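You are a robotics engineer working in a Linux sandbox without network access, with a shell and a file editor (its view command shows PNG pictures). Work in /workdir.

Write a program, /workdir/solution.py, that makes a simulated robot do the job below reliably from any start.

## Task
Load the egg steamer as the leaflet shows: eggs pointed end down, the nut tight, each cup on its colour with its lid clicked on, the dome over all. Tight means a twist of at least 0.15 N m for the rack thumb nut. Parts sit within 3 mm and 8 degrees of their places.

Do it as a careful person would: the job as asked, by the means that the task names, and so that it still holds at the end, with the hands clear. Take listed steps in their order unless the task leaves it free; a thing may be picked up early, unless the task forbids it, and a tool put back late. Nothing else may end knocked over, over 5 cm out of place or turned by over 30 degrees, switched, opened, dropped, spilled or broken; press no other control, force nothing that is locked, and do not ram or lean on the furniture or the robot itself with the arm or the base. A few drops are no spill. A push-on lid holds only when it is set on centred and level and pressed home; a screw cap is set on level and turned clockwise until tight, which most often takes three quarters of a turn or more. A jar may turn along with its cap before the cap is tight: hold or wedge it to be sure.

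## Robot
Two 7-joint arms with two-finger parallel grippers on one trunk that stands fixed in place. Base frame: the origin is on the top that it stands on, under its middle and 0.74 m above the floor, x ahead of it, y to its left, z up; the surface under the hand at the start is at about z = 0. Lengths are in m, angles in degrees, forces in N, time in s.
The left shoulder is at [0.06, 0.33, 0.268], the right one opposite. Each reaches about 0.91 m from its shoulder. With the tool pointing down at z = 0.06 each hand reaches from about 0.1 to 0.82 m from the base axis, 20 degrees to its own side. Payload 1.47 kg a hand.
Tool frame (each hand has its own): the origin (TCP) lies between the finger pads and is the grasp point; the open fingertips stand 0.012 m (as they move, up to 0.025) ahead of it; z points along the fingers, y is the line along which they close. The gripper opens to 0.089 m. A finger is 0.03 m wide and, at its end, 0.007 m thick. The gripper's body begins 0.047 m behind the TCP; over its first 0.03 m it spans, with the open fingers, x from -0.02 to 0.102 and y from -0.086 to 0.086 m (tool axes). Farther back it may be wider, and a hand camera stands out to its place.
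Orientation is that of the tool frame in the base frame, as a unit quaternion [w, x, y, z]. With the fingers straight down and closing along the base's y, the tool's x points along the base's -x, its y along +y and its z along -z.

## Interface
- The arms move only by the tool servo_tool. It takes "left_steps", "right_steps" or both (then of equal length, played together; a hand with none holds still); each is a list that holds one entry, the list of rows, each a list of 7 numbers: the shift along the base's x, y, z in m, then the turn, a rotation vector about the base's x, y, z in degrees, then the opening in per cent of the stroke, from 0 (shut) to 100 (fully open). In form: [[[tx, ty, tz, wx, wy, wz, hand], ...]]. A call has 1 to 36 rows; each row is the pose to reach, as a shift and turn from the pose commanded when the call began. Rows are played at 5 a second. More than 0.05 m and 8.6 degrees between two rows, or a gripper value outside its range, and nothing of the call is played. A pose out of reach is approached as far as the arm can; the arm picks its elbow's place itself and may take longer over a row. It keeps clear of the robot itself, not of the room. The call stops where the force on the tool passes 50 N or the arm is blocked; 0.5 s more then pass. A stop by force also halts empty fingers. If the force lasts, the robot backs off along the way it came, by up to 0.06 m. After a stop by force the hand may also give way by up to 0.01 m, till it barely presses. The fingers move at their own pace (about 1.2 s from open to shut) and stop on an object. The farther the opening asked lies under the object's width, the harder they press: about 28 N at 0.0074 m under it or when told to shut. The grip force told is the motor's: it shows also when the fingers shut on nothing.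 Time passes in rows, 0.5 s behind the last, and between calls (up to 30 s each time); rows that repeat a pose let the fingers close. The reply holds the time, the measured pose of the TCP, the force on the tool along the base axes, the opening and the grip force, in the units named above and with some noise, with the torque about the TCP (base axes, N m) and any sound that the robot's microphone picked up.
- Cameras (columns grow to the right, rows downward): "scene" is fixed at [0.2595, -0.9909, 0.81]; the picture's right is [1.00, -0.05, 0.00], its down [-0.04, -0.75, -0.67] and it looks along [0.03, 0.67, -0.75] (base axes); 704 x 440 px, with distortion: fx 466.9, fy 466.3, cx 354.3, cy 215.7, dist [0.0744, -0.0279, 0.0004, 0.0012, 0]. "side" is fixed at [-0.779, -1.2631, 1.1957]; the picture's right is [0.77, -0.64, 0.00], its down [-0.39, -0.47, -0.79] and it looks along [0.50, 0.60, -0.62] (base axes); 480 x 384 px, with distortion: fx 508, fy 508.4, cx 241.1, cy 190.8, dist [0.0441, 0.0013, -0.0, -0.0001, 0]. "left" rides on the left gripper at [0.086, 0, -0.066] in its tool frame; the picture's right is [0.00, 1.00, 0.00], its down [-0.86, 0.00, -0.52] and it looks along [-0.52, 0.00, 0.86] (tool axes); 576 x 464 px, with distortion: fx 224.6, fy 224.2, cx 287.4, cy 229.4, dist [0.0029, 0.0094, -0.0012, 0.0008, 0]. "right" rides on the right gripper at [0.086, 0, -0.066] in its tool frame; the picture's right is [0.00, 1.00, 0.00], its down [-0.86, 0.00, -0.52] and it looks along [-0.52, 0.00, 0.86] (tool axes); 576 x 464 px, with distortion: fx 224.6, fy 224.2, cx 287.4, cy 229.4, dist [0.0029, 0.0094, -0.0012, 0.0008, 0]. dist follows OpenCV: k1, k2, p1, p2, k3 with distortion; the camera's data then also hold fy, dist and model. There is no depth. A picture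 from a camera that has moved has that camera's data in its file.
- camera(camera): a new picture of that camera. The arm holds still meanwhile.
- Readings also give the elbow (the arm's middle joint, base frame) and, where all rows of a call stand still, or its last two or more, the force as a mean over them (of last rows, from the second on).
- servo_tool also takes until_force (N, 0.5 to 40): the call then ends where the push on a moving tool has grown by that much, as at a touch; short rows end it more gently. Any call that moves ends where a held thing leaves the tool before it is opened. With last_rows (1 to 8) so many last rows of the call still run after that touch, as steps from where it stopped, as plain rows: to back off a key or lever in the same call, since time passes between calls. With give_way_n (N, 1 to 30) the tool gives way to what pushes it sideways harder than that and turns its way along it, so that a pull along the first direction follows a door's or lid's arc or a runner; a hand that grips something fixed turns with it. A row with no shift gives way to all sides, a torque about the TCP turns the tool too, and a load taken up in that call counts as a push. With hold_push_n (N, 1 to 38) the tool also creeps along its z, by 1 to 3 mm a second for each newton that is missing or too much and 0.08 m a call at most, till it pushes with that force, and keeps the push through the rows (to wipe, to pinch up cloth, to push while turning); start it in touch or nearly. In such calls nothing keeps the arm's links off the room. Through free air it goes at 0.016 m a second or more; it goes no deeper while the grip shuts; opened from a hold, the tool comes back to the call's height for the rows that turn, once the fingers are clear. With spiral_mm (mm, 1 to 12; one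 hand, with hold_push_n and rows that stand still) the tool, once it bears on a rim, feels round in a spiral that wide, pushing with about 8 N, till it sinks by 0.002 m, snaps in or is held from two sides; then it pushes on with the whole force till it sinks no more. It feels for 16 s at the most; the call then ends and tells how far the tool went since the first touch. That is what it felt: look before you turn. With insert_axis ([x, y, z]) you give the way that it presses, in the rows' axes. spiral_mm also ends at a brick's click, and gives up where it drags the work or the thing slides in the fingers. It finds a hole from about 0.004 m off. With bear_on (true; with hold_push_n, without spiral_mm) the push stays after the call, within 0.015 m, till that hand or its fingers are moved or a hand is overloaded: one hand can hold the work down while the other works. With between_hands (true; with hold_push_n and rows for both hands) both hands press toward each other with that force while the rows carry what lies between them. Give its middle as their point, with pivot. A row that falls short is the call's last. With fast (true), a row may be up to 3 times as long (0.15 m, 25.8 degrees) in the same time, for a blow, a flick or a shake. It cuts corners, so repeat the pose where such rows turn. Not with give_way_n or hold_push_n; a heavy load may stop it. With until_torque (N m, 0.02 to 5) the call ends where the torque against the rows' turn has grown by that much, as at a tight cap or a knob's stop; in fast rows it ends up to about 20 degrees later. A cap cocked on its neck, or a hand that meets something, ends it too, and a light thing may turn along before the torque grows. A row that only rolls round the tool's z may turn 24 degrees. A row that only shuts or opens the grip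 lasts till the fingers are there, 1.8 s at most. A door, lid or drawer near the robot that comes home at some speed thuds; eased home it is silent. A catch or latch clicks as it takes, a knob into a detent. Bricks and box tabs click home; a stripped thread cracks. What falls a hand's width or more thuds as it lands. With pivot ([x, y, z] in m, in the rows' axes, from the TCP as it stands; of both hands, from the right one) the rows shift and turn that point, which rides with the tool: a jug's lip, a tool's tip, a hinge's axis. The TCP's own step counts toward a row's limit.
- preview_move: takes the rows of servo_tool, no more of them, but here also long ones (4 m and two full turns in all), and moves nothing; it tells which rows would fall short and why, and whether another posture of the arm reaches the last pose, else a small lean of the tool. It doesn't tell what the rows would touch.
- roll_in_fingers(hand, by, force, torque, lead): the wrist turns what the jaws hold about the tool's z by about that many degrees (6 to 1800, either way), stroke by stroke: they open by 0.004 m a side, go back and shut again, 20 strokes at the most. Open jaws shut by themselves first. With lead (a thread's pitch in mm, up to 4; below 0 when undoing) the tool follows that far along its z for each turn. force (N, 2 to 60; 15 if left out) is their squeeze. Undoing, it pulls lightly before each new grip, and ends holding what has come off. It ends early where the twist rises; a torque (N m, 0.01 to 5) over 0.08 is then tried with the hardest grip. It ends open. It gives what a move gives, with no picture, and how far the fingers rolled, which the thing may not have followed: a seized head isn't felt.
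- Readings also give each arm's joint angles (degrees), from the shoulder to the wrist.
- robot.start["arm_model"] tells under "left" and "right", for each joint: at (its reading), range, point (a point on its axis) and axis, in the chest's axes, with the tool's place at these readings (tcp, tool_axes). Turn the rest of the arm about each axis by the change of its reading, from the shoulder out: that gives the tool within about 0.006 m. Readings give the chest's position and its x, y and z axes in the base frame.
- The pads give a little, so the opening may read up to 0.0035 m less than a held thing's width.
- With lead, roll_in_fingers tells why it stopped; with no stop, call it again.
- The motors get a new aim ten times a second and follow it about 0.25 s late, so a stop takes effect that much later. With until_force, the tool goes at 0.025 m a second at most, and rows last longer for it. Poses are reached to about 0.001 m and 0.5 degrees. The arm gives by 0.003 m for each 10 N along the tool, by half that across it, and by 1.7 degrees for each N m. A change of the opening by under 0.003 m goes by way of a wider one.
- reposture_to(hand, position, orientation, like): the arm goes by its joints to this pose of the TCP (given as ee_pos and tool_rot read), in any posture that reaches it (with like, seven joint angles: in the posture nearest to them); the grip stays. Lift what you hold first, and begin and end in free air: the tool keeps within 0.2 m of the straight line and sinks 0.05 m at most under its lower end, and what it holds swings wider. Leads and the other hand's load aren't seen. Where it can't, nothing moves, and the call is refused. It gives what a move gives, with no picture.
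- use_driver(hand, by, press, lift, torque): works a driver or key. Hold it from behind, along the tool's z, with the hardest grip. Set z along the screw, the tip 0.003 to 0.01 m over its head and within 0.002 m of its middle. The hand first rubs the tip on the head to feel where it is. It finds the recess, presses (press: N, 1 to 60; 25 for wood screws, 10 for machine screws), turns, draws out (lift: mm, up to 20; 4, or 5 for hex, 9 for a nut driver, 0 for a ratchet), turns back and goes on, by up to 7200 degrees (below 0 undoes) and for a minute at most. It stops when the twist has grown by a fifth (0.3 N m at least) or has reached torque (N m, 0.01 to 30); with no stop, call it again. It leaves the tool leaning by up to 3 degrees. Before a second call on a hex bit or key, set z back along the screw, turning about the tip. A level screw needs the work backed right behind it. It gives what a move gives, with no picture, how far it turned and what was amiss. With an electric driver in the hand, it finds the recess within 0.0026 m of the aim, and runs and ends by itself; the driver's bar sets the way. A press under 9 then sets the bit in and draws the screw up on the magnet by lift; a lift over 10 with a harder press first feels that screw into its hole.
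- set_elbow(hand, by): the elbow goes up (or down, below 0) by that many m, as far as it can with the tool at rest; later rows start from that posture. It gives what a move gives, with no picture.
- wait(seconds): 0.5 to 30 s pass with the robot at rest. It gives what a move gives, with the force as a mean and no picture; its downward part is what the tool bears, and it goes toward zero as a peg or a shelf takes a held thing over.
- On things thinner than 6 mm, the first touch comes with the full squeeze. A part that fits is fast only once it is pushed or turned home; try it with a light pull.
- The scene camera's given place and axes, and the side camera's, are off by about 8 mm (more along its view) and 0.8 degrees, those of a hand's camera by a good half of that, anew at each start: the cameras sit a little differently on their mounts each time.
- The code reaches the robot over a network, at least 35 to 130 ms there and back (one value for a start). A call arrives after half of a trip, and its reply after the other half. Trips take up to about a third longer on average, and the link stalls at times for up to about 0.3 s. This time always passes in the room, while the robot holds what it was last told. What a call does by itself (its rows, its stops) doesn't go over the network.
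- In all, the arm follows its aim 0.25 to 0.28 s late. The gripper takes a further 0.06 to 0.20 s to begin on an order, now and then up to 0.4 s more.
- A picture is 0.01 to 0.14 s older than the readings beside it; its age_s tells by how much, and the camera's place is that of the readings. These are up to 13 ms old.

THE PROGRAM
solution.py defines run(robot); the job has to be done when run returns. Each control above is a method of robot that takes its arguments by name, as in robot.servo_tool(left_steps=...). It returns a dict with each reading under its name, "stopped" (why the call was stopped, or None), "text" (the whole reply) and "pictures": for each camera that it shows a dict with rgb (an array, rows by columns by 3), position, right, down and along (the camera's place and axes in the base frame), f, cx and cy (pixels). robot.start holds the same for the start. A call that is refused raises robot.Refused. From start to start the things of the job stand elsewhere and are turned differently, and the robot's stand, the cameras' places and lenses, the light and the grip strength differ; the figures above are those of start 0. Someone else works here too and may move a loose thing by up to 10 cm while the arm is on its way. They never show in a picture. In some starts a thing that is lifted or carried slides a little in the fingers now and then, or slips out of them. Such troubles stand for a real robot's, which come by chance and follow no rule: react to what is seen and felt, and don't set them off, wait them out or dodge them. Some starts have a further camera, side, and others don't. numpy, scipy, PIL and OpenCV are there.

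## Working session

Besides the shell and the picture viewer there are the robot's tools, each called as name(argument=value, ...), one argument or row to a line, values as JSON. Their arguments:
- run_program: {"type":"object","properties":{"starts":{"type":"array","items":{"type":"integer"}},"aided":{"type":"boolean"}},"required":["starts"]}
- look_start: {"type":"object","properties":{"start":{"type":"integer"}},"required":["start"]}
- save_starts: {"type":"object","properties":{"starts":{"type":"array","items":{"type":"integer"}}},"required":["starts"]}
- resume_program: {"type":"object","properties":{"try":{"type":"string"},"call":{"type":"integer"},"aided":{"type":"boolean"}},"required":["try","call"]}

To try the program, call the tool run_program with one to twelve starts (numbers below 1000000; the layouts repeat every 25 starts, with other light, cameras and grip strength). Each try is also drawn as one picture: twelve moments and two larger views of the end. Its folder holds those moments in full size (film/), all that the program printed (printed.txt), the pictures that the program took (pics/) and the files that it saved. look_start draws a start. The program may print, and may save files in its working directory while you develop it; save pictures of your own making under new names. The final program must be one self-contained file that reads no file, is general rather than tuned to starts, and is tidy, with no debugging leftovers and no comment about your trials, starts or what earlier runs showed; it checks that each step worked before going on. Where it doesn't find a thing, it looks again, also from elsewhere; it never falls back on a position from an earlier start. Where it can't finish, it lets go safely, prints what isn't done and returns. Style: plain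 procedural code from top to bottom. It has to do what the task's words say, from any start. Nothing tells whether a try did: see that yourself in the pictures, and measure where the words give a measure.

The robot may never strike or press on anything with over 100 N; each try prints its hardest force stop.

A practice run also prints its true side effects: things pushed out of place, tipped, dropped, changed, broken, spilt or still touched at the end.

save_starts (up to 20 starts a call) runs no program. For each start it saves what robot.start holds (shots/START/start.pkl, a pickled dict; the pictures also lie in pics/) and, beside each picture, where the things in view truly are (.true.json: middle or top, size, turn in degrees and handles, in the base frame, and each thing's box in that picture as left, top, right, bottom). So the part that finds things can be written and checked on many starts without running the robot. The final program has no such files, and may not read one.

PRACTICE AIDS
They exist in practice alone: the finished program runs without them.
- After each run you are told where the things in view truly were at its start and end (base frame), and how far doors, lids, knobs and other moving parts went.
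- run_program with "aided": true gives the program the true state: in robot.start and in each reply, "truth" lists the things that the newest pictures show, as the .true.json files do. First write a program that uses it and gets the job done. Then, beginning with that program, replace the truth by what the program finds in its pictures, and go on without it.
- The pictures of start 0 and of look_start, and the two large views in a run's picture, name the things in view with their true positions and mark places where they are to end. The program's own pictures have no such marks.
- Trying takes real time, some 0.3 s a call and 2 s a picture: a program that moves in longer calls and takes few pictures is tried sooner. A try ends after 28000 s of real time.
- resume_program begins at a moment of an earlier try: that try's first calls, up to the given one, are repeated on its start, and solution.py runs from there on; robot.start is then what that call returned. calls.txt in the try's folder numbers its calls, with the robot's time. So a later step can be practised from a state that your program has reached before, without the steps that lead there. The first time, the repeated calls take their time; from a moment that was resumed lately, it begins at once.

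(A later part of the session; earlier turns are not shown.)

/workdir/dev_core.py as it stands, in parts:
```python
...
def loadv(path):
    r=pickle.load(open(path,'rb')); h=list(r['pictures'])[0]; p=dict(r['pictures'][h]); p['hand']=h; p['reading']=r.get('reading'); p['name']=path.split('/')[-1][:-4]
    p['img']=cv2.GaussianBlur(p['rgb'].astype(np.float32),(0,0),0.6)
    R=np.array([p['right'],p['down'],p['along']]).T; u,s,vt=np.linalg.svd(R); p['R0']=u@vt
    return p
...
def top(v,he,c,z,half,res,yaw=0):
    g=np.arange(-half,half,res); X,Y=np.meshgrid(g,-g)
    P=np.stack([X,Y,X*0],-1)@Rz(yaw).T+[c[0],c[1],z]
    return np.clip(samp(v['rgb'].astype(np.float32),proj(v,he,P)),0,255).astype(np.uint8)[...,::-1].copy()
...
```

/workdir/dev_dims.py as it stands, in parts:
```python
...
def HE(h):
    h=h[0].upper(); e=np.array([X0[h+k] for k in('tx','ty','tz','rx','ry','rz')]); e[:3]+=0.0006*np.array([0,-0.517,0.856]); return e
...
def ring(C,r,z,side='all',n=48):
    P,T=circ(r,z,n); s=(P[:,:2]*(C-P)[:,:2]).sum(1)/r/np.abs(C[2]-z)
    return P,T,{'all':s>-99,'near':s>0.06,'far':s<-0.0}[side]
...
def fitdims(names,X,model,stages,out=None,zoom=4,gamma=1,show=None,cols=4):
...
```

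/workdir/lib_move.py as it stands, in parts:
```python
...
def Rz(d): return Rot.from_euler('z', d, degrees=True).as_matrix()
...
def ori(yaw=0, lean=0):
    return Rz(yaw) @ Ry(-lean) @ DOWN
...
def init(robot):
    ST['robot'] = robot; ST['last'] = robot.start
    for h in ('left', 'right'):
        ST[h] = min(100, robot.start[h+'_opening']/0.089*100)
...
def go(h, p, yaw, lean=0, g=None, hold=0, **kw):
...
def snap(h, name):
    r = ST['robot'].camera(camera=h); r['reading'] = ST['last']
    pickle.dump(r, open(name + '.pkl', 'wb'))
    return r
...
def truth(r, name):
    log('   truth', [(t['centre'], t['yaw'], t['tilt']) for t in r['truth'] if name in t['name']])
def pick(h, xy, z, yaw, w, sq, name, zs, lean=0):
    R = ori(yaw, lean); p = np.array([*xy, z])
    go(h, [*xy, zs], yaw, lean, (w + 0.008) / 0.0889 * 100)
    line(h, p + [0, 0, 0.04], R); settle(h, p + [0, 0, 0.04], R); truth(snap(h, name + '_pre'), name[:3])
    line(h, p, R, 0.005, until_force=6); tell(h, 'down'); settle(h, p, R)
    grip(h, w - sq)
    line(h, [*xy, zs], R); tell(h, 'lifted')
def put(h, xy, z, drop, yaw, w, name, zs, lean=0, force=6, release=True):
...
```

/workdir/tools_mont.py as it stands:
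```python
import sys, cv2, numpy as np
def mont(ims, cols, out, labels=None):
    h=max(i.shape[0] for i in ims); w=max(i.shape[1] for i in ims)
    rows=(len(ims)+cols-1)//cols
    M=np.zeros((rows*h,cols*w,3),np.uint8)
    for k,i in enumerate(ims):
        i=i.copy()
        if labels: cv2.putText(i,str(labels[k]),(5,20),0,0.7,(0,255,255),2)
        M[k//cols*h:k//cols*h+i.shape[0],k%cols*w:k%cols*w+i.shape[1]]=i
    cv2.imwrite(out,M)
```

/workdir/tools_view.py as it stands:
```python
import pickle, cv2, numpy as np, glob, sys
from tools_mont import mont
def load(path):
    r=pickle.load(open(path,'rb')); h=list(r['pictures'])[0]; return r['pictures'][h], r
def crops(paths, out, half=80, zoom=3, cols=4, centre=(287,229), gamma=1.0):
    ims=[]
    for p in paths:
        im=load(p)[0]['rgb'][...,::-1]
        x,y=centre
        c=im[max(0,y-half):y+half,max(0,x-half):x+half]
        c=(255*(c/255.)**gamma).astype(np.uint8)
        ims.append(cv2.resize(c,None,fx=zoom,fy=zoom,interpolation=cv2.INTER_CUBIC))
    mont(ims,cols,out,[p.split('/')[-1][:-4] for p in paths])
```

View /workdir/tmp/m0.png

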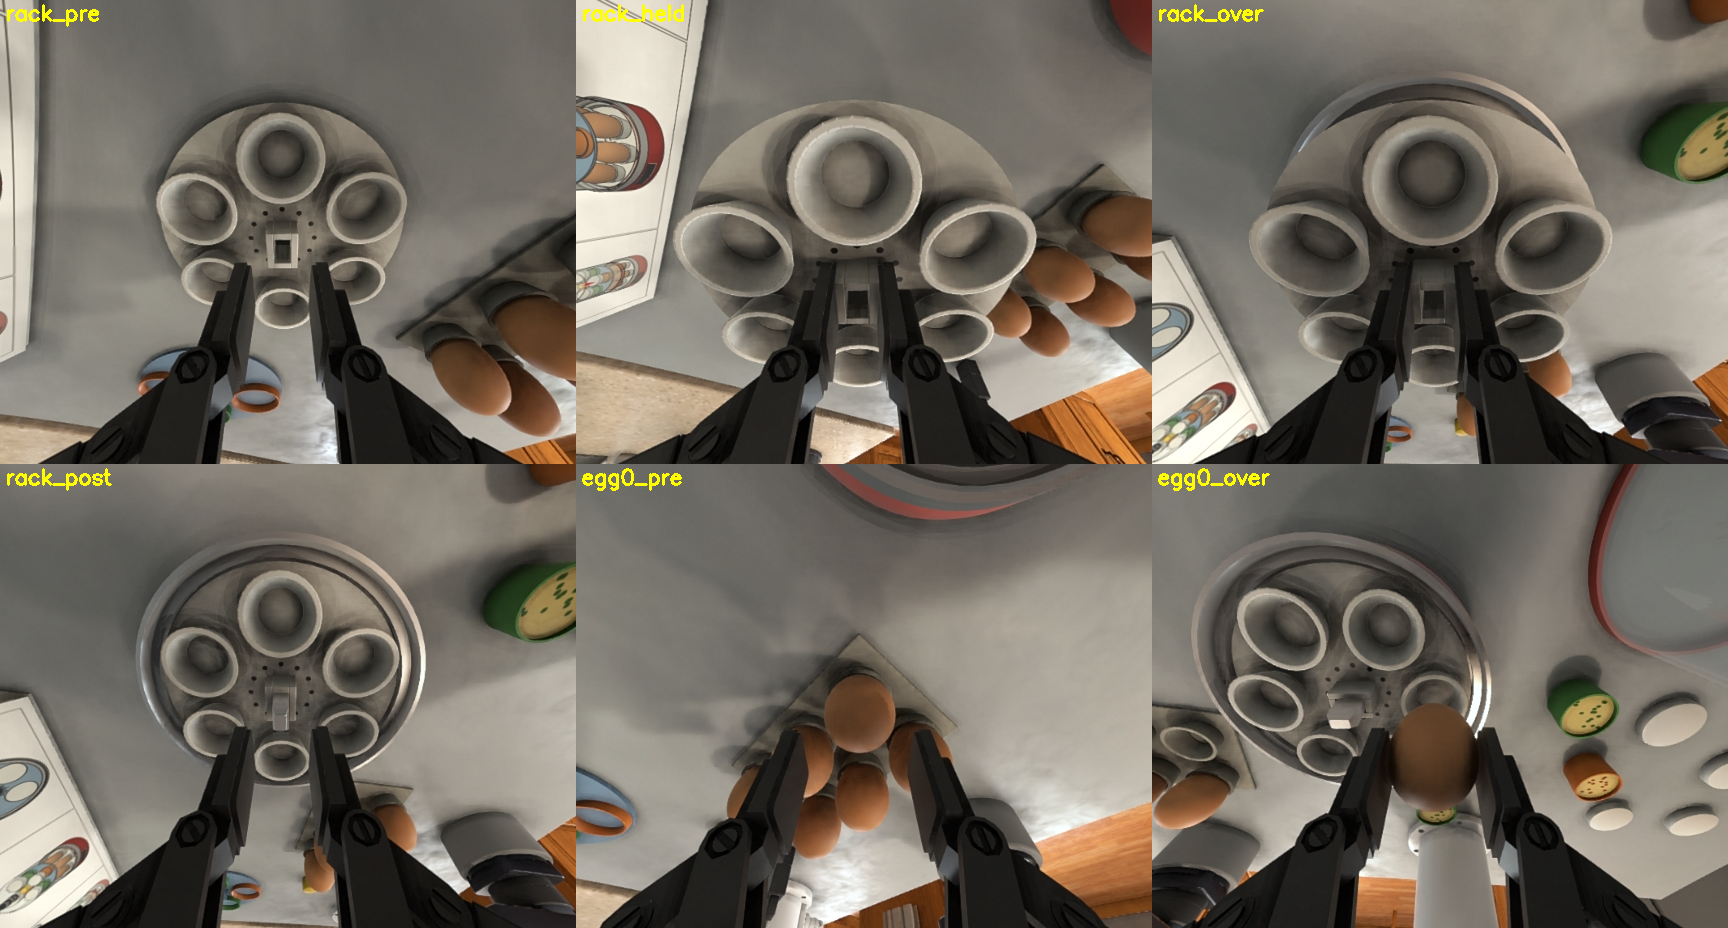

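View /workdir/tmp/m1.png

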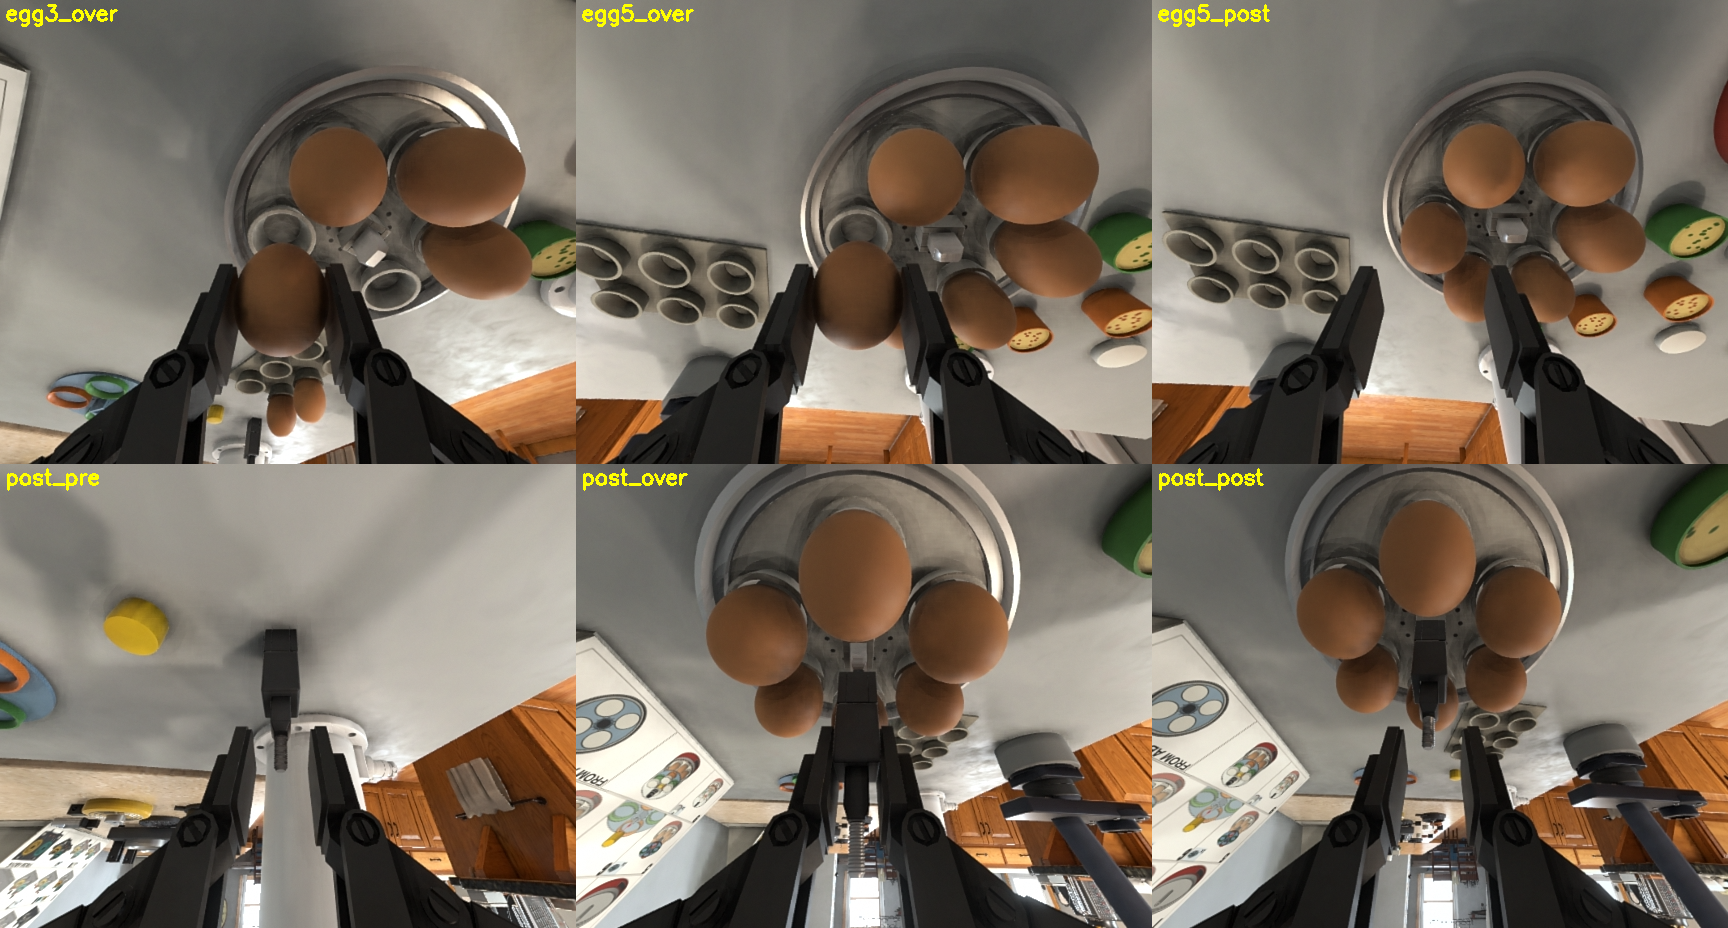

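```bash
cd /workdir; cat > /tmp/a.py <<'E'
from dev_dims import *
ims=[]
for n in ['Rli0','Rli1','Rli2']:
    v=loadv(d+n+'.pkl'); im=top(v,HE('R'),(0.22,-0.56),0.0103,0.2,0.001)
    ims.append(im)
mont(ims,3,'tmp/m0.png')
E
PYTHONPATH=. python3 /tmp/a.py; ls runs/007_start0 | tr '\n' ' '; sed -n '/^def run/,$p' runs/007_start0/solution.py
```

```text
Lcr0.pkl Lcr1.pkl Lcr2.pkl Lcr3.pkl Lcr4.pkl Lcr5.pkl Lcr6.pkl Lcr7.pkl Lcr8.pkl Lcr9.pkl Leg0.pkl Leg1.pkl Leg2.pkl Leg3.pkl Ler0.pkl Ler1.pkl Ler2.pkl Ler3.pkl Ler4.pkl Ler5.pkl Ler6.pkl Lfi0.pkl Lfi100.pkl Lfi25.pkl Lfi50.pkl Lfi75.pkl Lnu0.pkl Lnu1.pkl Lpo0.pkl Lpo1.pkl Lpo2.pkl Lpo3.pkl Rba0.pkl Rba1.pkl Rba10.pkl Rba2.pkl Rba3.pkl Rba4.pkl Rba5.pkl Rba6.pkl Rba7.pkl Rba8.pkl Rba9.pkl Rcu0.pkl Rcu1.pkl Rcu2.pkl Rcu3.pkl Rdo0.pkl Rdo1.pkl Rdo2.pkl Rdo3.pkl Rer0.pkl Rer1.pkl Rer2.pkl Rer3.pkl Rer4.pkl Rer5.pkl Rli0.pkl Rli1.pkl Rli2.pkl calls.txt film film.png pics printed.txt solution.py def run(robot):
    init(robot)
    t0 = time.time()
    CR = [0.36, 0.268, 0.01]; ER = [0.398, 0.052, 0.01]; B = [0.32, -0.209, 0.045]
    k = 0
    for yaw, lean, d in [(0,0,.25),(40,0,.2),(80,0,.16),(120,-20,.2),(160,0,.25),(200,15,.18),(240,0,.16),(280,-20,.25),(320,10,.2),(200,-31,.16)]:
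        aim('left', CR, d, yaw, lean, f'Lcr{k}'); k += 1
    k = 0
    for yaw, lean, d in [(200,-20,.2),(250,0,.16),(290,-31,.2),(100,0,.16),(50,-20,.22),(0,0,.16),(0,20,.18)]:
        aim('left', ER, d, yaw, lean, f'Ler{k}'); k += 1
    go('left', [0.35, 0.1, 0.2], 100, 0)
    P = [0.123, 0.2, 0.045]
    k = 0
    for yaw, lean, d in [(100,15,.2),(130,25,.18),(160,25,.18),(160,15,.17)]:
        aim('left', P, d, yaw, lean, f'Lpo{k}'); k += 1
    go('left', [0.3, 0.15, 0.2], 120, 0)
    E = [0.221, 0.01, 0.035]
    k = 0
    for yaw, lean, d in [(120,0,.18),(180,25,.17),(180,35,.16),(90,20,.18)]:
        aim('left', E, d, yaw, lean, f'Leg{k}'); k += 1
    go('left', [0.3, 0.15, 0.2], 120, 0)
    k = 0
    for yaw, lean, d in [(100,10,.16),(130,25,.15)]:
        aim('left', [0.203, 0.199, 0.01], d, yaw, lean, f'Lnu{k}'); k += 1
    go('left', [0.3, 0.3, 0.25], 120, 0)
    for g in (100, 75, 50, 25, 0):
        go('left', [0.3, 0.3, 0.25], 120, 0, g, hold=4); snap('left', f'Lfi{g}')
    go('left', [0.3, 0.45, 0.25], 120, 0, 100)
    print('t', time.time() - t0)
    k = 0
    for yaw, lean, d in [(0,0,.25),(330,0,.17),(300,0,.17),(260,-10,.2),(220,10,.2),(180,0,.25),(130,0,.25),(90,-10,.22),(70,0,.2),(300,25,.2),(260,25,.17)]:
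        aim('right', B, d, yaw, lean, f'Rba{k}'); k += 1
    go('right', [0.4, -0.1, 0.2], 270, 0)
    k = 0
    for yaw, lean, d in [(270,0,.16),(330,-20,.2),(0,0,.2),(200,-20,.2),(150,0,.2),(100,0,.16)]:
        aim('right', ER, d, yaw, lean, f'Rer{k}'); k += 1
    go('right', [0.4, -0.1, 0.25], 150, 0)
    go('right', [0.3, -0.55, 0.25], 120, 0)
    k = 0
    for yaw, lean, d in [(120,0,.16),(100,25,.15),(60,10,.15),(30,30,.15)]:
        aim('right', [0.236, -0.449, 0.02], d, yaw, lean, f'Rcu{k}'); k += 1
    k = 0
    for yaw, lean, d in [(30,0,.15),(80,25,.15),(130,30,.15)]:
        aim('right', [0.25, -0.6, 0.01], d, yaw, lean, f'Rli{k}'); k += 1
    go('right', [0.3, -0.55, 0.25], 120, 0)
    k = 0
    for yaw, lean, d in [(90,0,.25),(50,25,.3),(0,0,.25),(130,10,.25)]:
        aim('right', [0.457, -0.43, 0.11], d, yaw, lean, f'Rdo{k}'); k += 1
    print('t', time.time() - t0)
    print('.\n' * 400)Traceback (most recent call last):
  File "/tmp/a.py", line 1, in <module>
    from dev_dims import *
  File "/workdir/dev_dims.py", line 1, in <module>
    from dev_core import *
  File "/workdir/dev_core.py", line 1, in <module>
    import numpy as np, cv2, pickle, glob
ModuleNotFoundError: No module named 'cv2'
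```

View /workdir/tmp/m0.png

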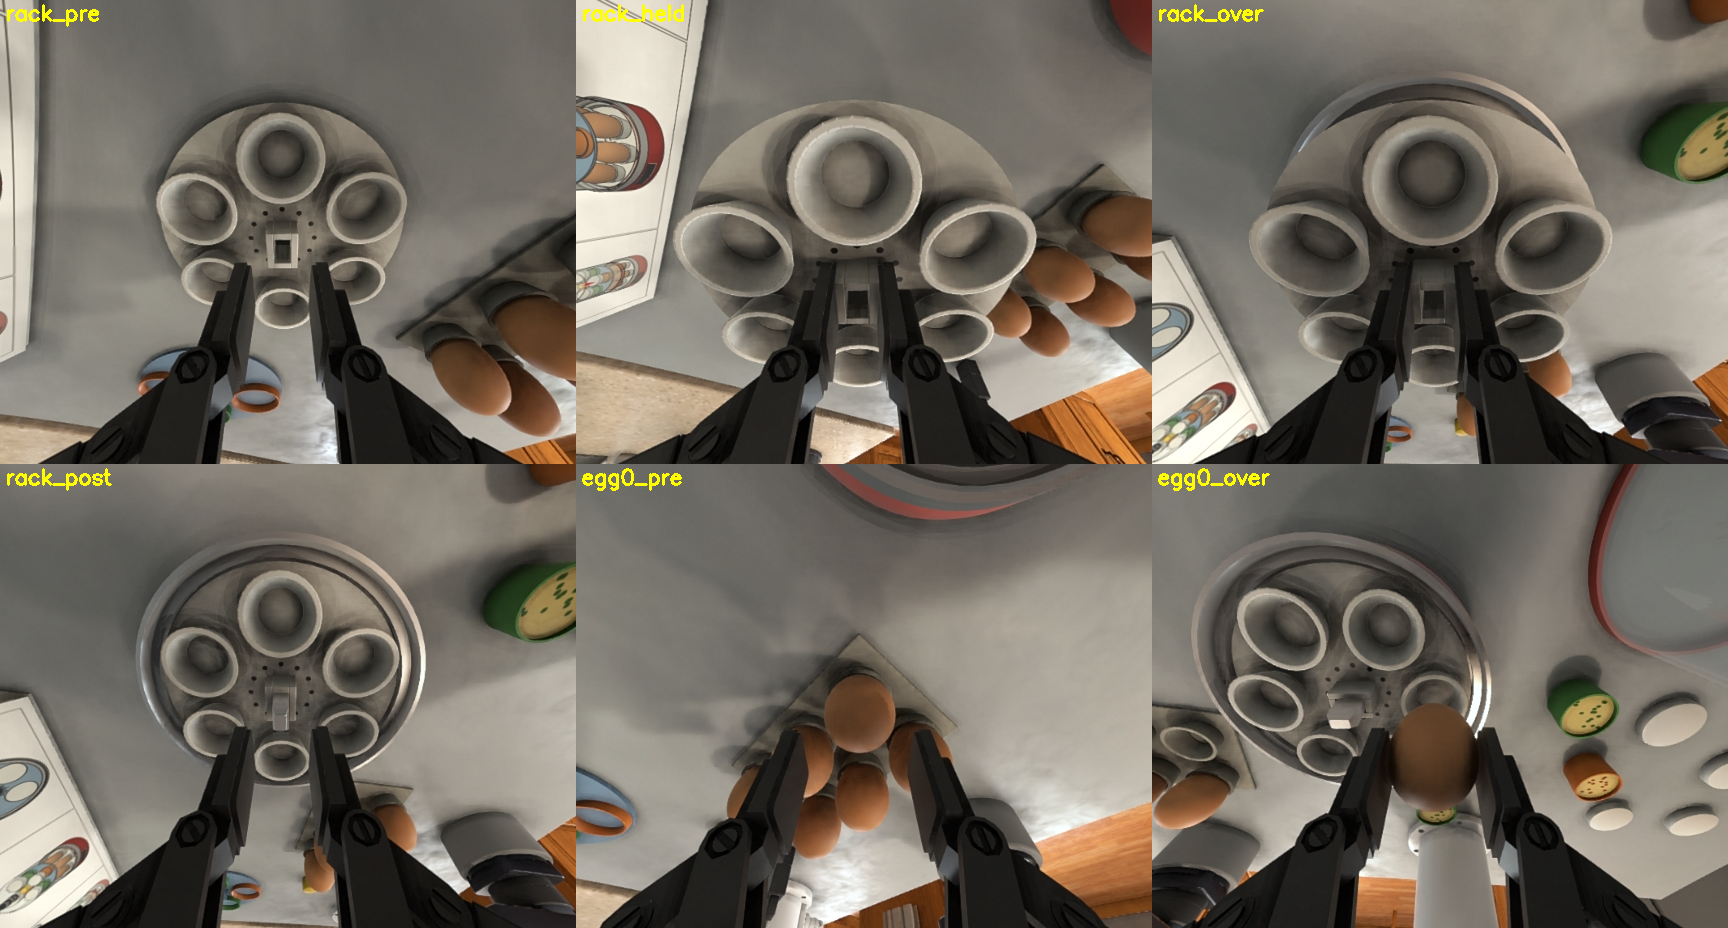

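```bash
cd /workdir; python3 - <<'E'
from dev_dims import *
ims=[]
for n in ['Rli0','Rli1','Rli2']:
    v=loadv(d+n+'.pkl'); im=top(v,HE('R'),(0.22,-0.56),0.0103,0.2,0.001)
    ims.append(im)
mont(ims,3,'tmp/m0.png')
E
```

```text
(no output)
```

View /workdir/tmp/m0.png

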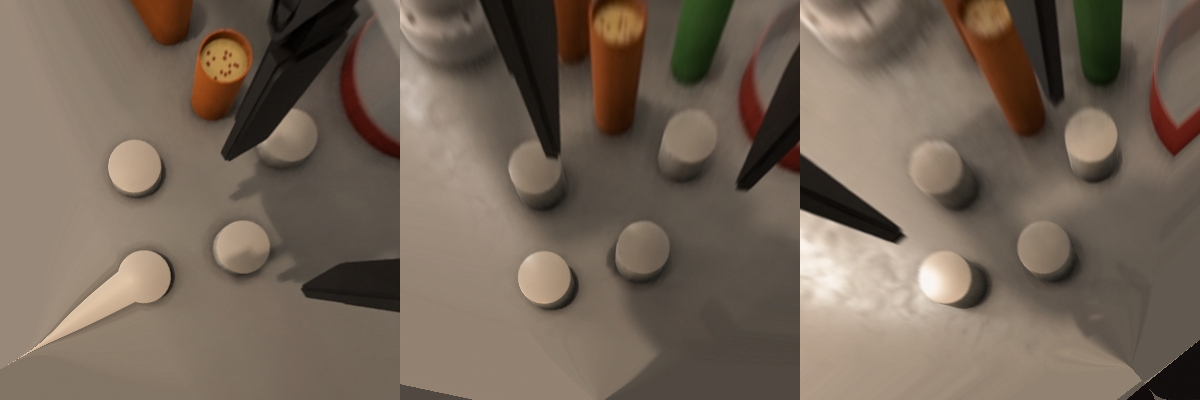

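```bash
cd /workdir; python3 - <<'E'
from dev_dims import *
S=[('x y',5),('x y',3),('x y',2),('x y',1.5)]
for (x,y),vs in [((.155,-.527),[0,2]),((.165,-.637),[1,2]),((.263,-.607),[0,1,2]),((.31,-.496),[1,2])]:
    X,ims=fitdims([f'Rli{k}' for k in vs],dict(x=x,y=y,r=.0265,h=.0103,z0=0),lambda X,C:[ring(C,X['r'],X['h'],'far'),ring(C,X['r'],X['z0'],'near')],S)
E
python3 - <<'E'
import json
E
tail -30 /workdir/runs/008_start0/log.txt | cut -c1-260
```

```text
{'x': 0.15419, 'y': -0.52589, 'r': 0.0265, 'h': 0.0103, 'z0': 0.0} 0.27
{'x': 0.16403, 'y': -0.63712, 'r': 0.0265, 'h': 0.0103, 'z0': 0.0} 0.22
{'x': 0.26305, 'y': -0.60698, 'r': 0.0265, 'h': 0.0103, 'z0': 0.0} 0.28
{'x': 0.31054, 'y': -0.49529, 'r': 0.0265, 'h': 0.0103, 'z0': 0.0} 0.18
   settle 2 [ 0.1 -0.1 -0.5]
   truth [([0.32, -0.209, 0.039], -80.0, 0), ([0.32, -0.209, 0.05], -80.0, 0), ([0.164, 0.069, 0.032], -91.0, 0), ([0.271, -0.192, 0.072], -155.0, 0), ([0.361, -0.176, 0.072], -95.0, 0), ([0.279, -0.244, 0.072], -95.0, 0), ([0.371, -0.227, 0.072], -155.0, 1), 
   down 182.5 [0.1644, 0.07, 0.0514] F [0.6, -0.3, 0.5] M [0.0, -0.02, -0.03] open 0.0503 0.0 []
   settle 2 [ 0.3 -0.1 -0.7]
   grip 0.0395 186.0 [0.1649, 0.069, 0.0521] F [-0.1, -0.1, 0.1] M [0.01, -0.01, 0.02] open 0.0406 2.8 []
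   lifted 187.6 [0.1638, 0.0685, 0.1509] F [0.3, 0.4, -0.6] M [0.02, -0.02, -0.03] open 0.0406 2.2 []
go left [ 0.311 -0.157  0.17 ] 190 0 err [ 0.3  0.2 -1.5] [ 0.1  0.4 -0.2] tw 73 [40.5, 19.8, 25.0, 103.4, -9.3, 59.1, 78.8]
   settle 2 [ 0.1 -0.3  0.9]
   truth [([0.32, -0.209, 0.039], -80.0, 0), ([0.32, -0.209, 0.05], -80.0, 0), ([0.311, -0.157, 0.099], -35.0, 1), ([0.271, -0.192, 0.072], -155.0, 0), ([0.361, -0.176, 0.072], -95.0, 0), ([0.279, -0.244, 0.072], -95.0, 0), ([0.371, -0.227, 0.072], -155.0, 1),
STOP left stopped in row 21 (left hand): the force on the tool changed by as much as was asked; the commanded pose now lies on the row's line, as far along as the tool got
   put 0.0920 198.7 [0.3115, -0.1572, 0.0952] F [1.3, 0.3, -1.4] M [0.01, -0.01, 0.01] open 0.0406 3.0 ["stopped in row 21 (left hand): the force on the tool changed by as much as was asked; the commanded pose now lies on the row's line, as far along as the to
   grip 0.0505 199.9 [0.3115, -0.1572, 0.0952] F [0.0, 0.4, 0.3] M [0.0, 0.02, 0.01] open 0.051 0.1 []
   up 201.1 [0.311, -0.158, 0.1423] F [0.8, -0.4, 0.0] M [-0.02, -0.02, 0.0] open 0.051 0.0 []
   truth [([0.32, -0.209, 0.039], -80.0, 0), ([0.32, -0.209, 0.05], -80.0, 0), ([0.311, -0.157, 0.072], -35.0, 0), ([0.271, -0.192, 0.072], -155.0, 0), ([0.361, -0.176, 0.072], -95.0, 0), ([0.279, -0.244, 0.072], -95.0, 0), ([0.371, -0.227, 0.072], -155.0, 1),
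go left [0.122 0.2   0.18 ] 104 20 err [ 0.9  0.8 -2.4] [-0.2  0.  -0.4] tw -11 [49.3, -52.0, 17.0, 162.6, 7.2, 87.5, -20.1]
   settle 2 [ 0.  -0.1 -1.2]
   truth [([0.123, 0.2, 0.041], -76.0, 0)]
   down 212.0 [0.1219, 0.2002, 0.0529] F [0.9, -0.1, -0.6] M [-0.01, -0.04, -0.04] open 0.0267 0.0 []
   settle 2 [ 0.  -0.3 -0.2]
   grip 0.0000 215.7 [0.1224, 0.1995, 0.0518] F [-0.6, 0.3, -0.2] M [-0.02, -0.01, 0.01] open 0.0187 27.4 []
   lifted 217.7 [0.1224, 0.2002, 0.1799] F [-0.6, 0.0, 0.1] M [0.0, -0.04, 0.02] open 0.0187 27.8 []
go left [ 0.32  -0.209  0.18 ] 100 20 err [ 0.5 -1.8  1.6] [0.  0.1 0.3] tw -16 [56.9, 52.7, 21.6, 46.5, -19.6, 103.1, -7.3]
   settle 2 [ 0.4  0.5 -0.2]
   truth [([0.32, -0.209, 0.127], -80.0, 1)]
STOP left stopped in row 21 (left hand): the force on the tool changed by as much as was asked; the commanded pose now lies on the row's line, as far along as the tool got
   put 0.1120 229.2 [0.3208, -0.2097, 0.1161] F [-0.6, 0.2, 0.3] M [0.02, -0.02, -0.01] open 0.0187 28.0 ["stopped in row 21 (left hand): the force on the tool changed by as much as was asked; the commanded pose now lies on the row's line, as far along as the 
   grip 0.0270 230.7 [0.3207, -0.2097, 0.1161] F [-0.2, -0.1, -0.9] M [-0.03, 0.01, 0.02] open 0.0268 0.0 []
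   up 232.0 [0.3184, -0.2097, 0.1613] F [-0.1, 0.3, -0.3] M [0.01, 0.01, -0.02] open 0.0268 0.1 []
   truth [([0.321, -0.209, 0.101], -80.0, 0)]
go left [0.35 0.1  0.25] 100 0 err [0.  1.4 0.4] [ 0.2  0.  -0.2] tw -42 [23.4, -20.7, 13.2, 133.3, 5.0, 67.1, -46.3]
```

```bash
cd /workdir; python3 - <<'E'
import pickle,glob,numpy as np
for n in ['rack_held','rack_over']+[f'egg{k}_over' for k in range(6)]+['post_over']:
    r=pickle.load(open(f'runs/008_start0/{n}.pkl','rb')); p=np.array(r['reading']['left_ee_pos'])
    t=min([t for t in r['truth'] if 'base' not in t['name']],key=lambda t:np.linalg.norm(np.array(t['centre'])-p))
    print(n,t['name'],np.round(np.array(t['centre'])-p,4),t['tilt'],r['reading']['left_opening'])
E
grep " put " runs/008_start0/log.txt | cut -c1-150
```

```text
rack_held egg rack [ 0.0007 -0.0009 -0.0216] 0 0.0189
rack_over egg rack [ 0.0001 -0.0013 -0.0209] 0 0.0189
egg0_over brown egg [-0.0001  0.0005 -0.0241] 0 0.0409
egg1_over brown egg [-0.0004  0.0005 -0.0202] 0 0.0406
egg2_over brown egg [ 0.0003 -0.0003 -0.02  ] 1 0.0409
egg3_over brown egg [ 0.0001 -0.0004 -0.02  ] 1 0.0407
egg4_over brown egg [-0.0001 -0.0008 -0.0205] 0 0.0409
egg5_over brown egg [ 0.0001  0.0004 -0.0239] 1 0.0406
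post_over tier post [-0.0004 -0.0002 -0.0148] 1 0.0187
   put 0.0720 33.7 [0.3202, -0.2087, 0.0718] F [0.3, 0.3, -0.8] M [-0.02, -0.02, 0.03] open 0.0189 27.3 ["stopped in row 32 (left hand): the force on 
   put 0.0920 58.3 [0.329, -0.2613, 0.0965] F [0.2, -0.4, 0.0] M [0.0, 0.01, -0.01] open 0.0409 3.3 ["stopped in row 20 (left hand): the force on the 
   put 0.0920 85.2 [0.3711, -0.2268, 0.092] F [-0.1, 0.5, 0.7] M [0.04, -0.01, 0.0] open 0.0406 2.9 ["stopped in row 24 (left hand): the force on the 
   put 0.0920 112.4 [0.2789, -0.2443, 0.0918] F [-0.1, 0.5, -0.3] M [0.0, 0.02, 0.0] open 0.0409 2.8 ["stopped in row 23 (left hand): the force on the
   put 0.0920 140.2 [0.3619, -0.1754, 0.092] F [0.3, -0.7, -0.2] M [-0.01, -0.01, -0.01] open 0.0407 2.6 ["stopped in row 23 (left hand): the force on
   put 0.0920 170.1 [0.2711, -0.1915, 0.0921] F [0.0, 0.5, 0.0] M [0.0, 0.0, -0.01] open 0.0409 2.7 ["stopped in row 24 (left hand): the force on the 
   put 0.0920 198.7 [0.3115, -0.1572, 0.0952] F [1.3, 0.3, -1.4] M [0.01, -0.01, 0.01] open 0.0406 3.0 ["stopped in row 21 (left hand): the force on t
   put 0.1120 229.2 [0.3208, -0.2097, 0.1161] F [-0.6, 0.2, 0.3] M [0.02, -0.02, -0.01] open 0.0187 28.0 ["stopped in row 21 (left hand): the force on
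```

```bash
cd /workdir; cat lib_move.py > solution.py; cat >> solution.py <<'E'
def run(robot):
    init(robot)
    pick('left', (0.3599, 0.2681), 0.0375, 61.5, 0.019, 0.019, 'cup rack', 0.2)
    put('left', B, 0.1455, 0.04, 100, 0.019, 'cup rack', 0.21)
    go('left', [0.35, 0.1, 0.2], 100)
    pick('left', (0.2030, 0.1993), 0.029, 100, 0.026, 0.026, 'thumb', 0.2, lean=10)
    put('left', B, 0.157, 0.025, 100, 0.026, 'thumb', 0.2, lean=10, force=4, release=False)
    truth(snap('left', 'nut_on'), 'thumb')
E
python3 - <<'E'
import numpy as np
print(np.hypot(0.203-0.06,0.33-0.1993))
E
```

```text
0.19373045707890127
```

```bash
cd /workdir; cat lib_move.py > solution.py; cat >> solution.py <<'E'
def run(robot):
    init(robot)
    pick('left', (0.3599, 0.2681), 0.0375, 61.5, 0.019, 0.019, 'cup rack', 0.2)
    put('left', B, 0.1455, 0.04, 100, 0.019, 'cup rack', 0.21)
    go('left', [0.35, 0.1, 0.2], 100)
    s = np.sin(np.radians(15)) * 0.016
    u = lambda yaw: Rz(yaw)[:2, 0]
    pick('left', np.array((0.2030, 0.1993)) - s * u(137), 0.0305, 137, 0.026, 0.026, 'thumb', 0.2, lean=15)
    truth(snap('left', 'nut_held'), 'thumb')
    put('left', B - s * u(116), 0.1585, 0.025, 116, 0.026, 'thumb', 0.2, lean=15, force=4)
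    truth(snap('left', 'nut_on'), 'thumb')
    go('left', [*B, 0.21], 116, 0)
    truth(snap('left', 'nut_on2'), 'thumb')
E
python3 - <<'E'
from lib_move import *
print(ori(137,15)[:,2], Rz(137)[:2,0], ori(137,15)[:,0])
E
```

```text
[-0.18928827  0.17651416 -0.96592583] [-0.7313537   0.68199836] [ 0.70643343 -0.65875983 -0.25881905]
```

resume_program(
  try="008_start0",
  call=180,
  aided=true,
)

```text
start 0: the program ran to its end; ended at 294 s after 44 calls; force stops 0; side effects: none; picture: runs/009_start0/film.png
truly, at the start (base frame, m): egg steamer base middle [0.32, -0.209, 0.039], turned -80.0 degrees; egg rack middle [0.398, 0.052, 0.01], turned -58.0 degrees; brown egg middle [0.164, 0.069, 0.032], turned -91.0 degrees; brown egg middle [0.163, 0.011, 0.032], turned -91.0 degrees; brown egg middle [0.163, -0.047, 0.032], turned -91.0 degrees; brown egg middle [0.222, 0.068, 0.032], turned -91.0 degrees; brown egg middle [0.221, 0.01, 0.032], turned -91.0 degrees; brown egg middle [0.221, -0.048, 0.032], turned -91.0 degrees; tier post middle [0.123, 0.2, 0.041], turned -76.0 degrees; cup rack middle [0.36, 0.268, 0.01], turned -119.0 degrees; green egg bite cup middle [0.161, -0.291, 0.015], turned -113.0 degrees; orange egg bite cup middle [0.19, -0.368, 0.015], turned -117.0 degrees; green egg bite cup middle [0.319, -0.392, 0.015], turned -81.0 degrees; orange egg bite cup middle [0.236, -0.449, 0.015], turned -91.0 degrees; steamer dome middle [0.457, -0.43, 0.075], turned -88.0 degrees; rack thumb nut middle [0.203, 0.199, 0.009], turned -102.0 degrees
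truly, at the end (base frame, m): egg steamer base middle [0.32, -0.209, 0.039], turned -80.0 degrees; egg rack middle [0.32, -0.209, 0.05], turned -80.0 degrees; brown egg middle [0.311, -0.158, 0.072], turned -35.0 degrees; brown egg middle [0.271, -0.192, 0.072], turned -155.0 degrees; brown egg middle [0.361, -0.176, 0.072], turned -95.0 degrees; brown egg middle [0.278, -0.244, 0.072], turned -95.0 degrees; brown egg middle [0.371, -0.227, 0.072], turned -155.0 degrees; brown egg middle [0.328, -0.262, 0.072], turned -35.0 degrees; tier post middle [0.32, -0.21, 0.101], turned -80.0 degrees; cup rack middle [0.32, -0.21, 0.118], turned -80.0 degrees; green egg bite cup middle [0.161, -0.291, 0.015], turned -113.0 degrees; orange egg bite cup middle [0.19, -0.368, 0.015], turned -117.0 degrees; green egg bite cup middle [0.319, -0.392, 0.015], turned -81.0 degrees; orange egg bite cup middle [0.236, -0.449, 0.015], turned -91.0 degrees; steamer dome middle [0.457, -0.43, 0.075], turned -88.0 degrees; rack thumb nut middle [0.32, -0.21, 0.143], turned -123.0 degrees
```

```bash
cd /workdir; cut -c1-330 runs/009_start0/log.txt; python3 -c "
from tools_view import *
ps=['cup rack_pre','cup rack_over','cup rack_post','thumb_pre','nut_held','thumb_over','thumb_post','nut_on','nut_on2']
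ims=[load('runs/009_start0/'+p+'.pkl')[0]['rgb'][...,::-1] for p in ps]
mont(ims,3,'tmp/m0.png',ps)
"; tail -3 runs/009_start0/calls.txt
```

```text
go left [0.36  0.268 0.2  ] 62 0 err [ 1.8 -0.6 -1.4] [0.1 0.1 0.3] tw -107 [19.9, -30.7, -7.5, 150.0, -4.4, 60.7, -102.6]
   settle 2 [-0.3  0.1 -1.1]
   truth [([0.36, 0.268, 0.01], -119.0, 0), ([0.161, -0.291, 0.015], -113.0, 0), ([0.19, -0.368, 0.015], -117.0, 0), ([0.319, -0.392, 0.015], -81.0, 0), ([0.236, -0.449, 0.015], -91.0, 0)]
   down 242.8 [0.3607, 0.2677, 0.0385] F [-0.4, 0.1, -0.6] M [-0.02, -0.03, -0.03] open 0.0268 0.1 []
   settle 1 [ 0.  -0.1  0. ]
   grip 0.0000 244.9 [0.36, 0.268, 0.0376] F [-0.6, -0.2, 1.1] M [-0.17, -0.04, 0.0] open 0.0188 28.3 []
   lifted 247.3 [0.3591, 0.2682, 0.2002] F [0.6, -0.9, -1.7] M [-0.03, 0.01, 0.0] open 0.0188 27.6 []
go left [ 0.32  -0.209  0.21 ] 100 0 err [ 0.1  0.9 -1.5] [-0.5 -0.   0.2] tw -16 [49.9, 26.5, 18.1, 86.2, -8.3, 68.2, -10.5]
   settle 2 [-0.4 -0.1 -0.2]
   truth [([0.32, -0.209, 0.158], -80.0, 1), ([0.161, -0.291, 0.015], -113.0, 0), ([0.19, -0.368, 0.015], -117.0, 0), ([0.319, -0.392, 0.015], -81.0, 0), ([0.236, -0.449, 0.015], -91.0, 0)]
STOP left stopped in row 30 (left hand): the force on the tool changed by as much as was asked; the commanded pose now lies on the row's line, as far along as the tool got
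   put 0.1455 261.6 [0.3196, -0.2095, 0.1455] F [-0.5, 0.3, 1.1] M [0.03, 0.0, -0.01] open 0.0188 28.3 ["stopped in row 30 (left hand): the force on the tool changed by as much as was asked; the commanded pose now lies on the row's line, as far along as the tool got"]
   grip 0.0270 262.8 [0.3196, -0.2094, 0.1454] F [0.3, 0.1, -0.5] M [0.02, -0.01, 0.0] open 0.0274 0.0 []
   up 264.1 [0.3197, -0.2089, 0.1963] F [0.3, 1.0, -0.3] M [0.01, 0.03, -0.02] open 0.0274 0.0 []
   truth [([0.32, -0.21, 0.118], -80.0, 0), ([0.161, -0.291, 0.015], -113.0, 0), ([0.19, -0.368, 0.015], -117.0, 0), ([0.319, -0.392, 0.015], -81.0, 0), ([0.236, -0.449, 0.015], -91.0, 0)]
go left [0.35 0.1  0.2 ] 100 0 err [0.4 0.2 0.8] [-0.1 -0.1 -0. ] tw -42 [29.6, -17.6, 8.3, 139.4, 2.9, 58.0, -44.2]
go left [0.206 0.196 0.2  ] 137 15 err [ 1.  -2.3 -0.6] [ 0.1  0.1 -0.5] tw -1 [26.4, -42.7, 14.2, 154.7, 7.6, 82.3, -9.7]
   settle 1 [-0.2  0.1 -0.1]
   truth [([0.203, 0.199, 0.009], -102.0, 0)]
   down 274.7 [0.205, 0.1967, 0.0304] F [0.3, 0.4, 0.4] M [0.01, -0.02, 0.0] open 0.0345 0.1 []
   settle 1 [ 0.1 -0.1  0.1]
   grip 0.0000 276.7 [0.2062, 0.1964, 0.0306] F [-0.4, -1.3, -0.5] M [-0.01, 0.0, -0.01] open 0.0256 27.7 []
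   lifted 279.1 [0.2036, 0.1977, 0.2011] F [0.7, -0.5, -0.1] M [0.0, 0.0, -0.01] open 0.0256 27.7 []
   truth [([0.201, 0.2, 0.18], -102.0, 0)]
go left [ 0.322 -0.213  0.2  ] 116 15 err [ 3.9 -0.5  1.3] [ 0.  -0.1  0. ] tw 0 [50.9, 47.6, 26.4, 53.4, -17.3, 97.5, 8.1]
   settle 2 [-0.2  0.1  0.2]
   truth [([0.319, -0.209, 0.162], -123.0, 0)]
STOP left stopped in row 16 (left hand): the force on the tool changed by as much as was asked; the commanded pose now lies on the row's line, as far along as the tool got
   put 0.1585 288.8 [0.3219, -0.2133, 0.1645] F [0.1, 0.0, 0.5] M [0.05, -0.04, 0.0] open 0.0256 27.8 ["stopped in row 16 (left hand): the force on the tool changed by as much as was asked; the commanded pose now lies on the row's line, as far along as the tool got"]
   grip 0.0340 290.3 [0.3216, -0.2134, 0.1643] F [0.4, -0.4, 0.0] M [-0.02, 0.03, -0.02] open 0.0334 0.1 []
   up 291.6 [0.3219, -0.2127, 0.2088] F [0.0, 0.2, -0.5] M [0.0, 0.02, 0.03] open 0.0334 0.0 []
   truth [([0.32, -0.21, 0.143], -123.0, 0)]
   truth [([0.32, -0.21, 0.143], -123.0, 0)]
go left [ 0.32  -0.209  0.21 ] 116 0 err [-0.2  0.8 -0.8] [ 0.1  0.4 -0. ] tw 0 [41.6, 28.8, 29.4, 85.0, -14.2, 70.1, 8.8]
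   truth [([0.32, -0.21, 0.143], -123.0, 0)]
222 292.6 s camera
223 294.1 s servo_tool
224 294.2 s camera
```

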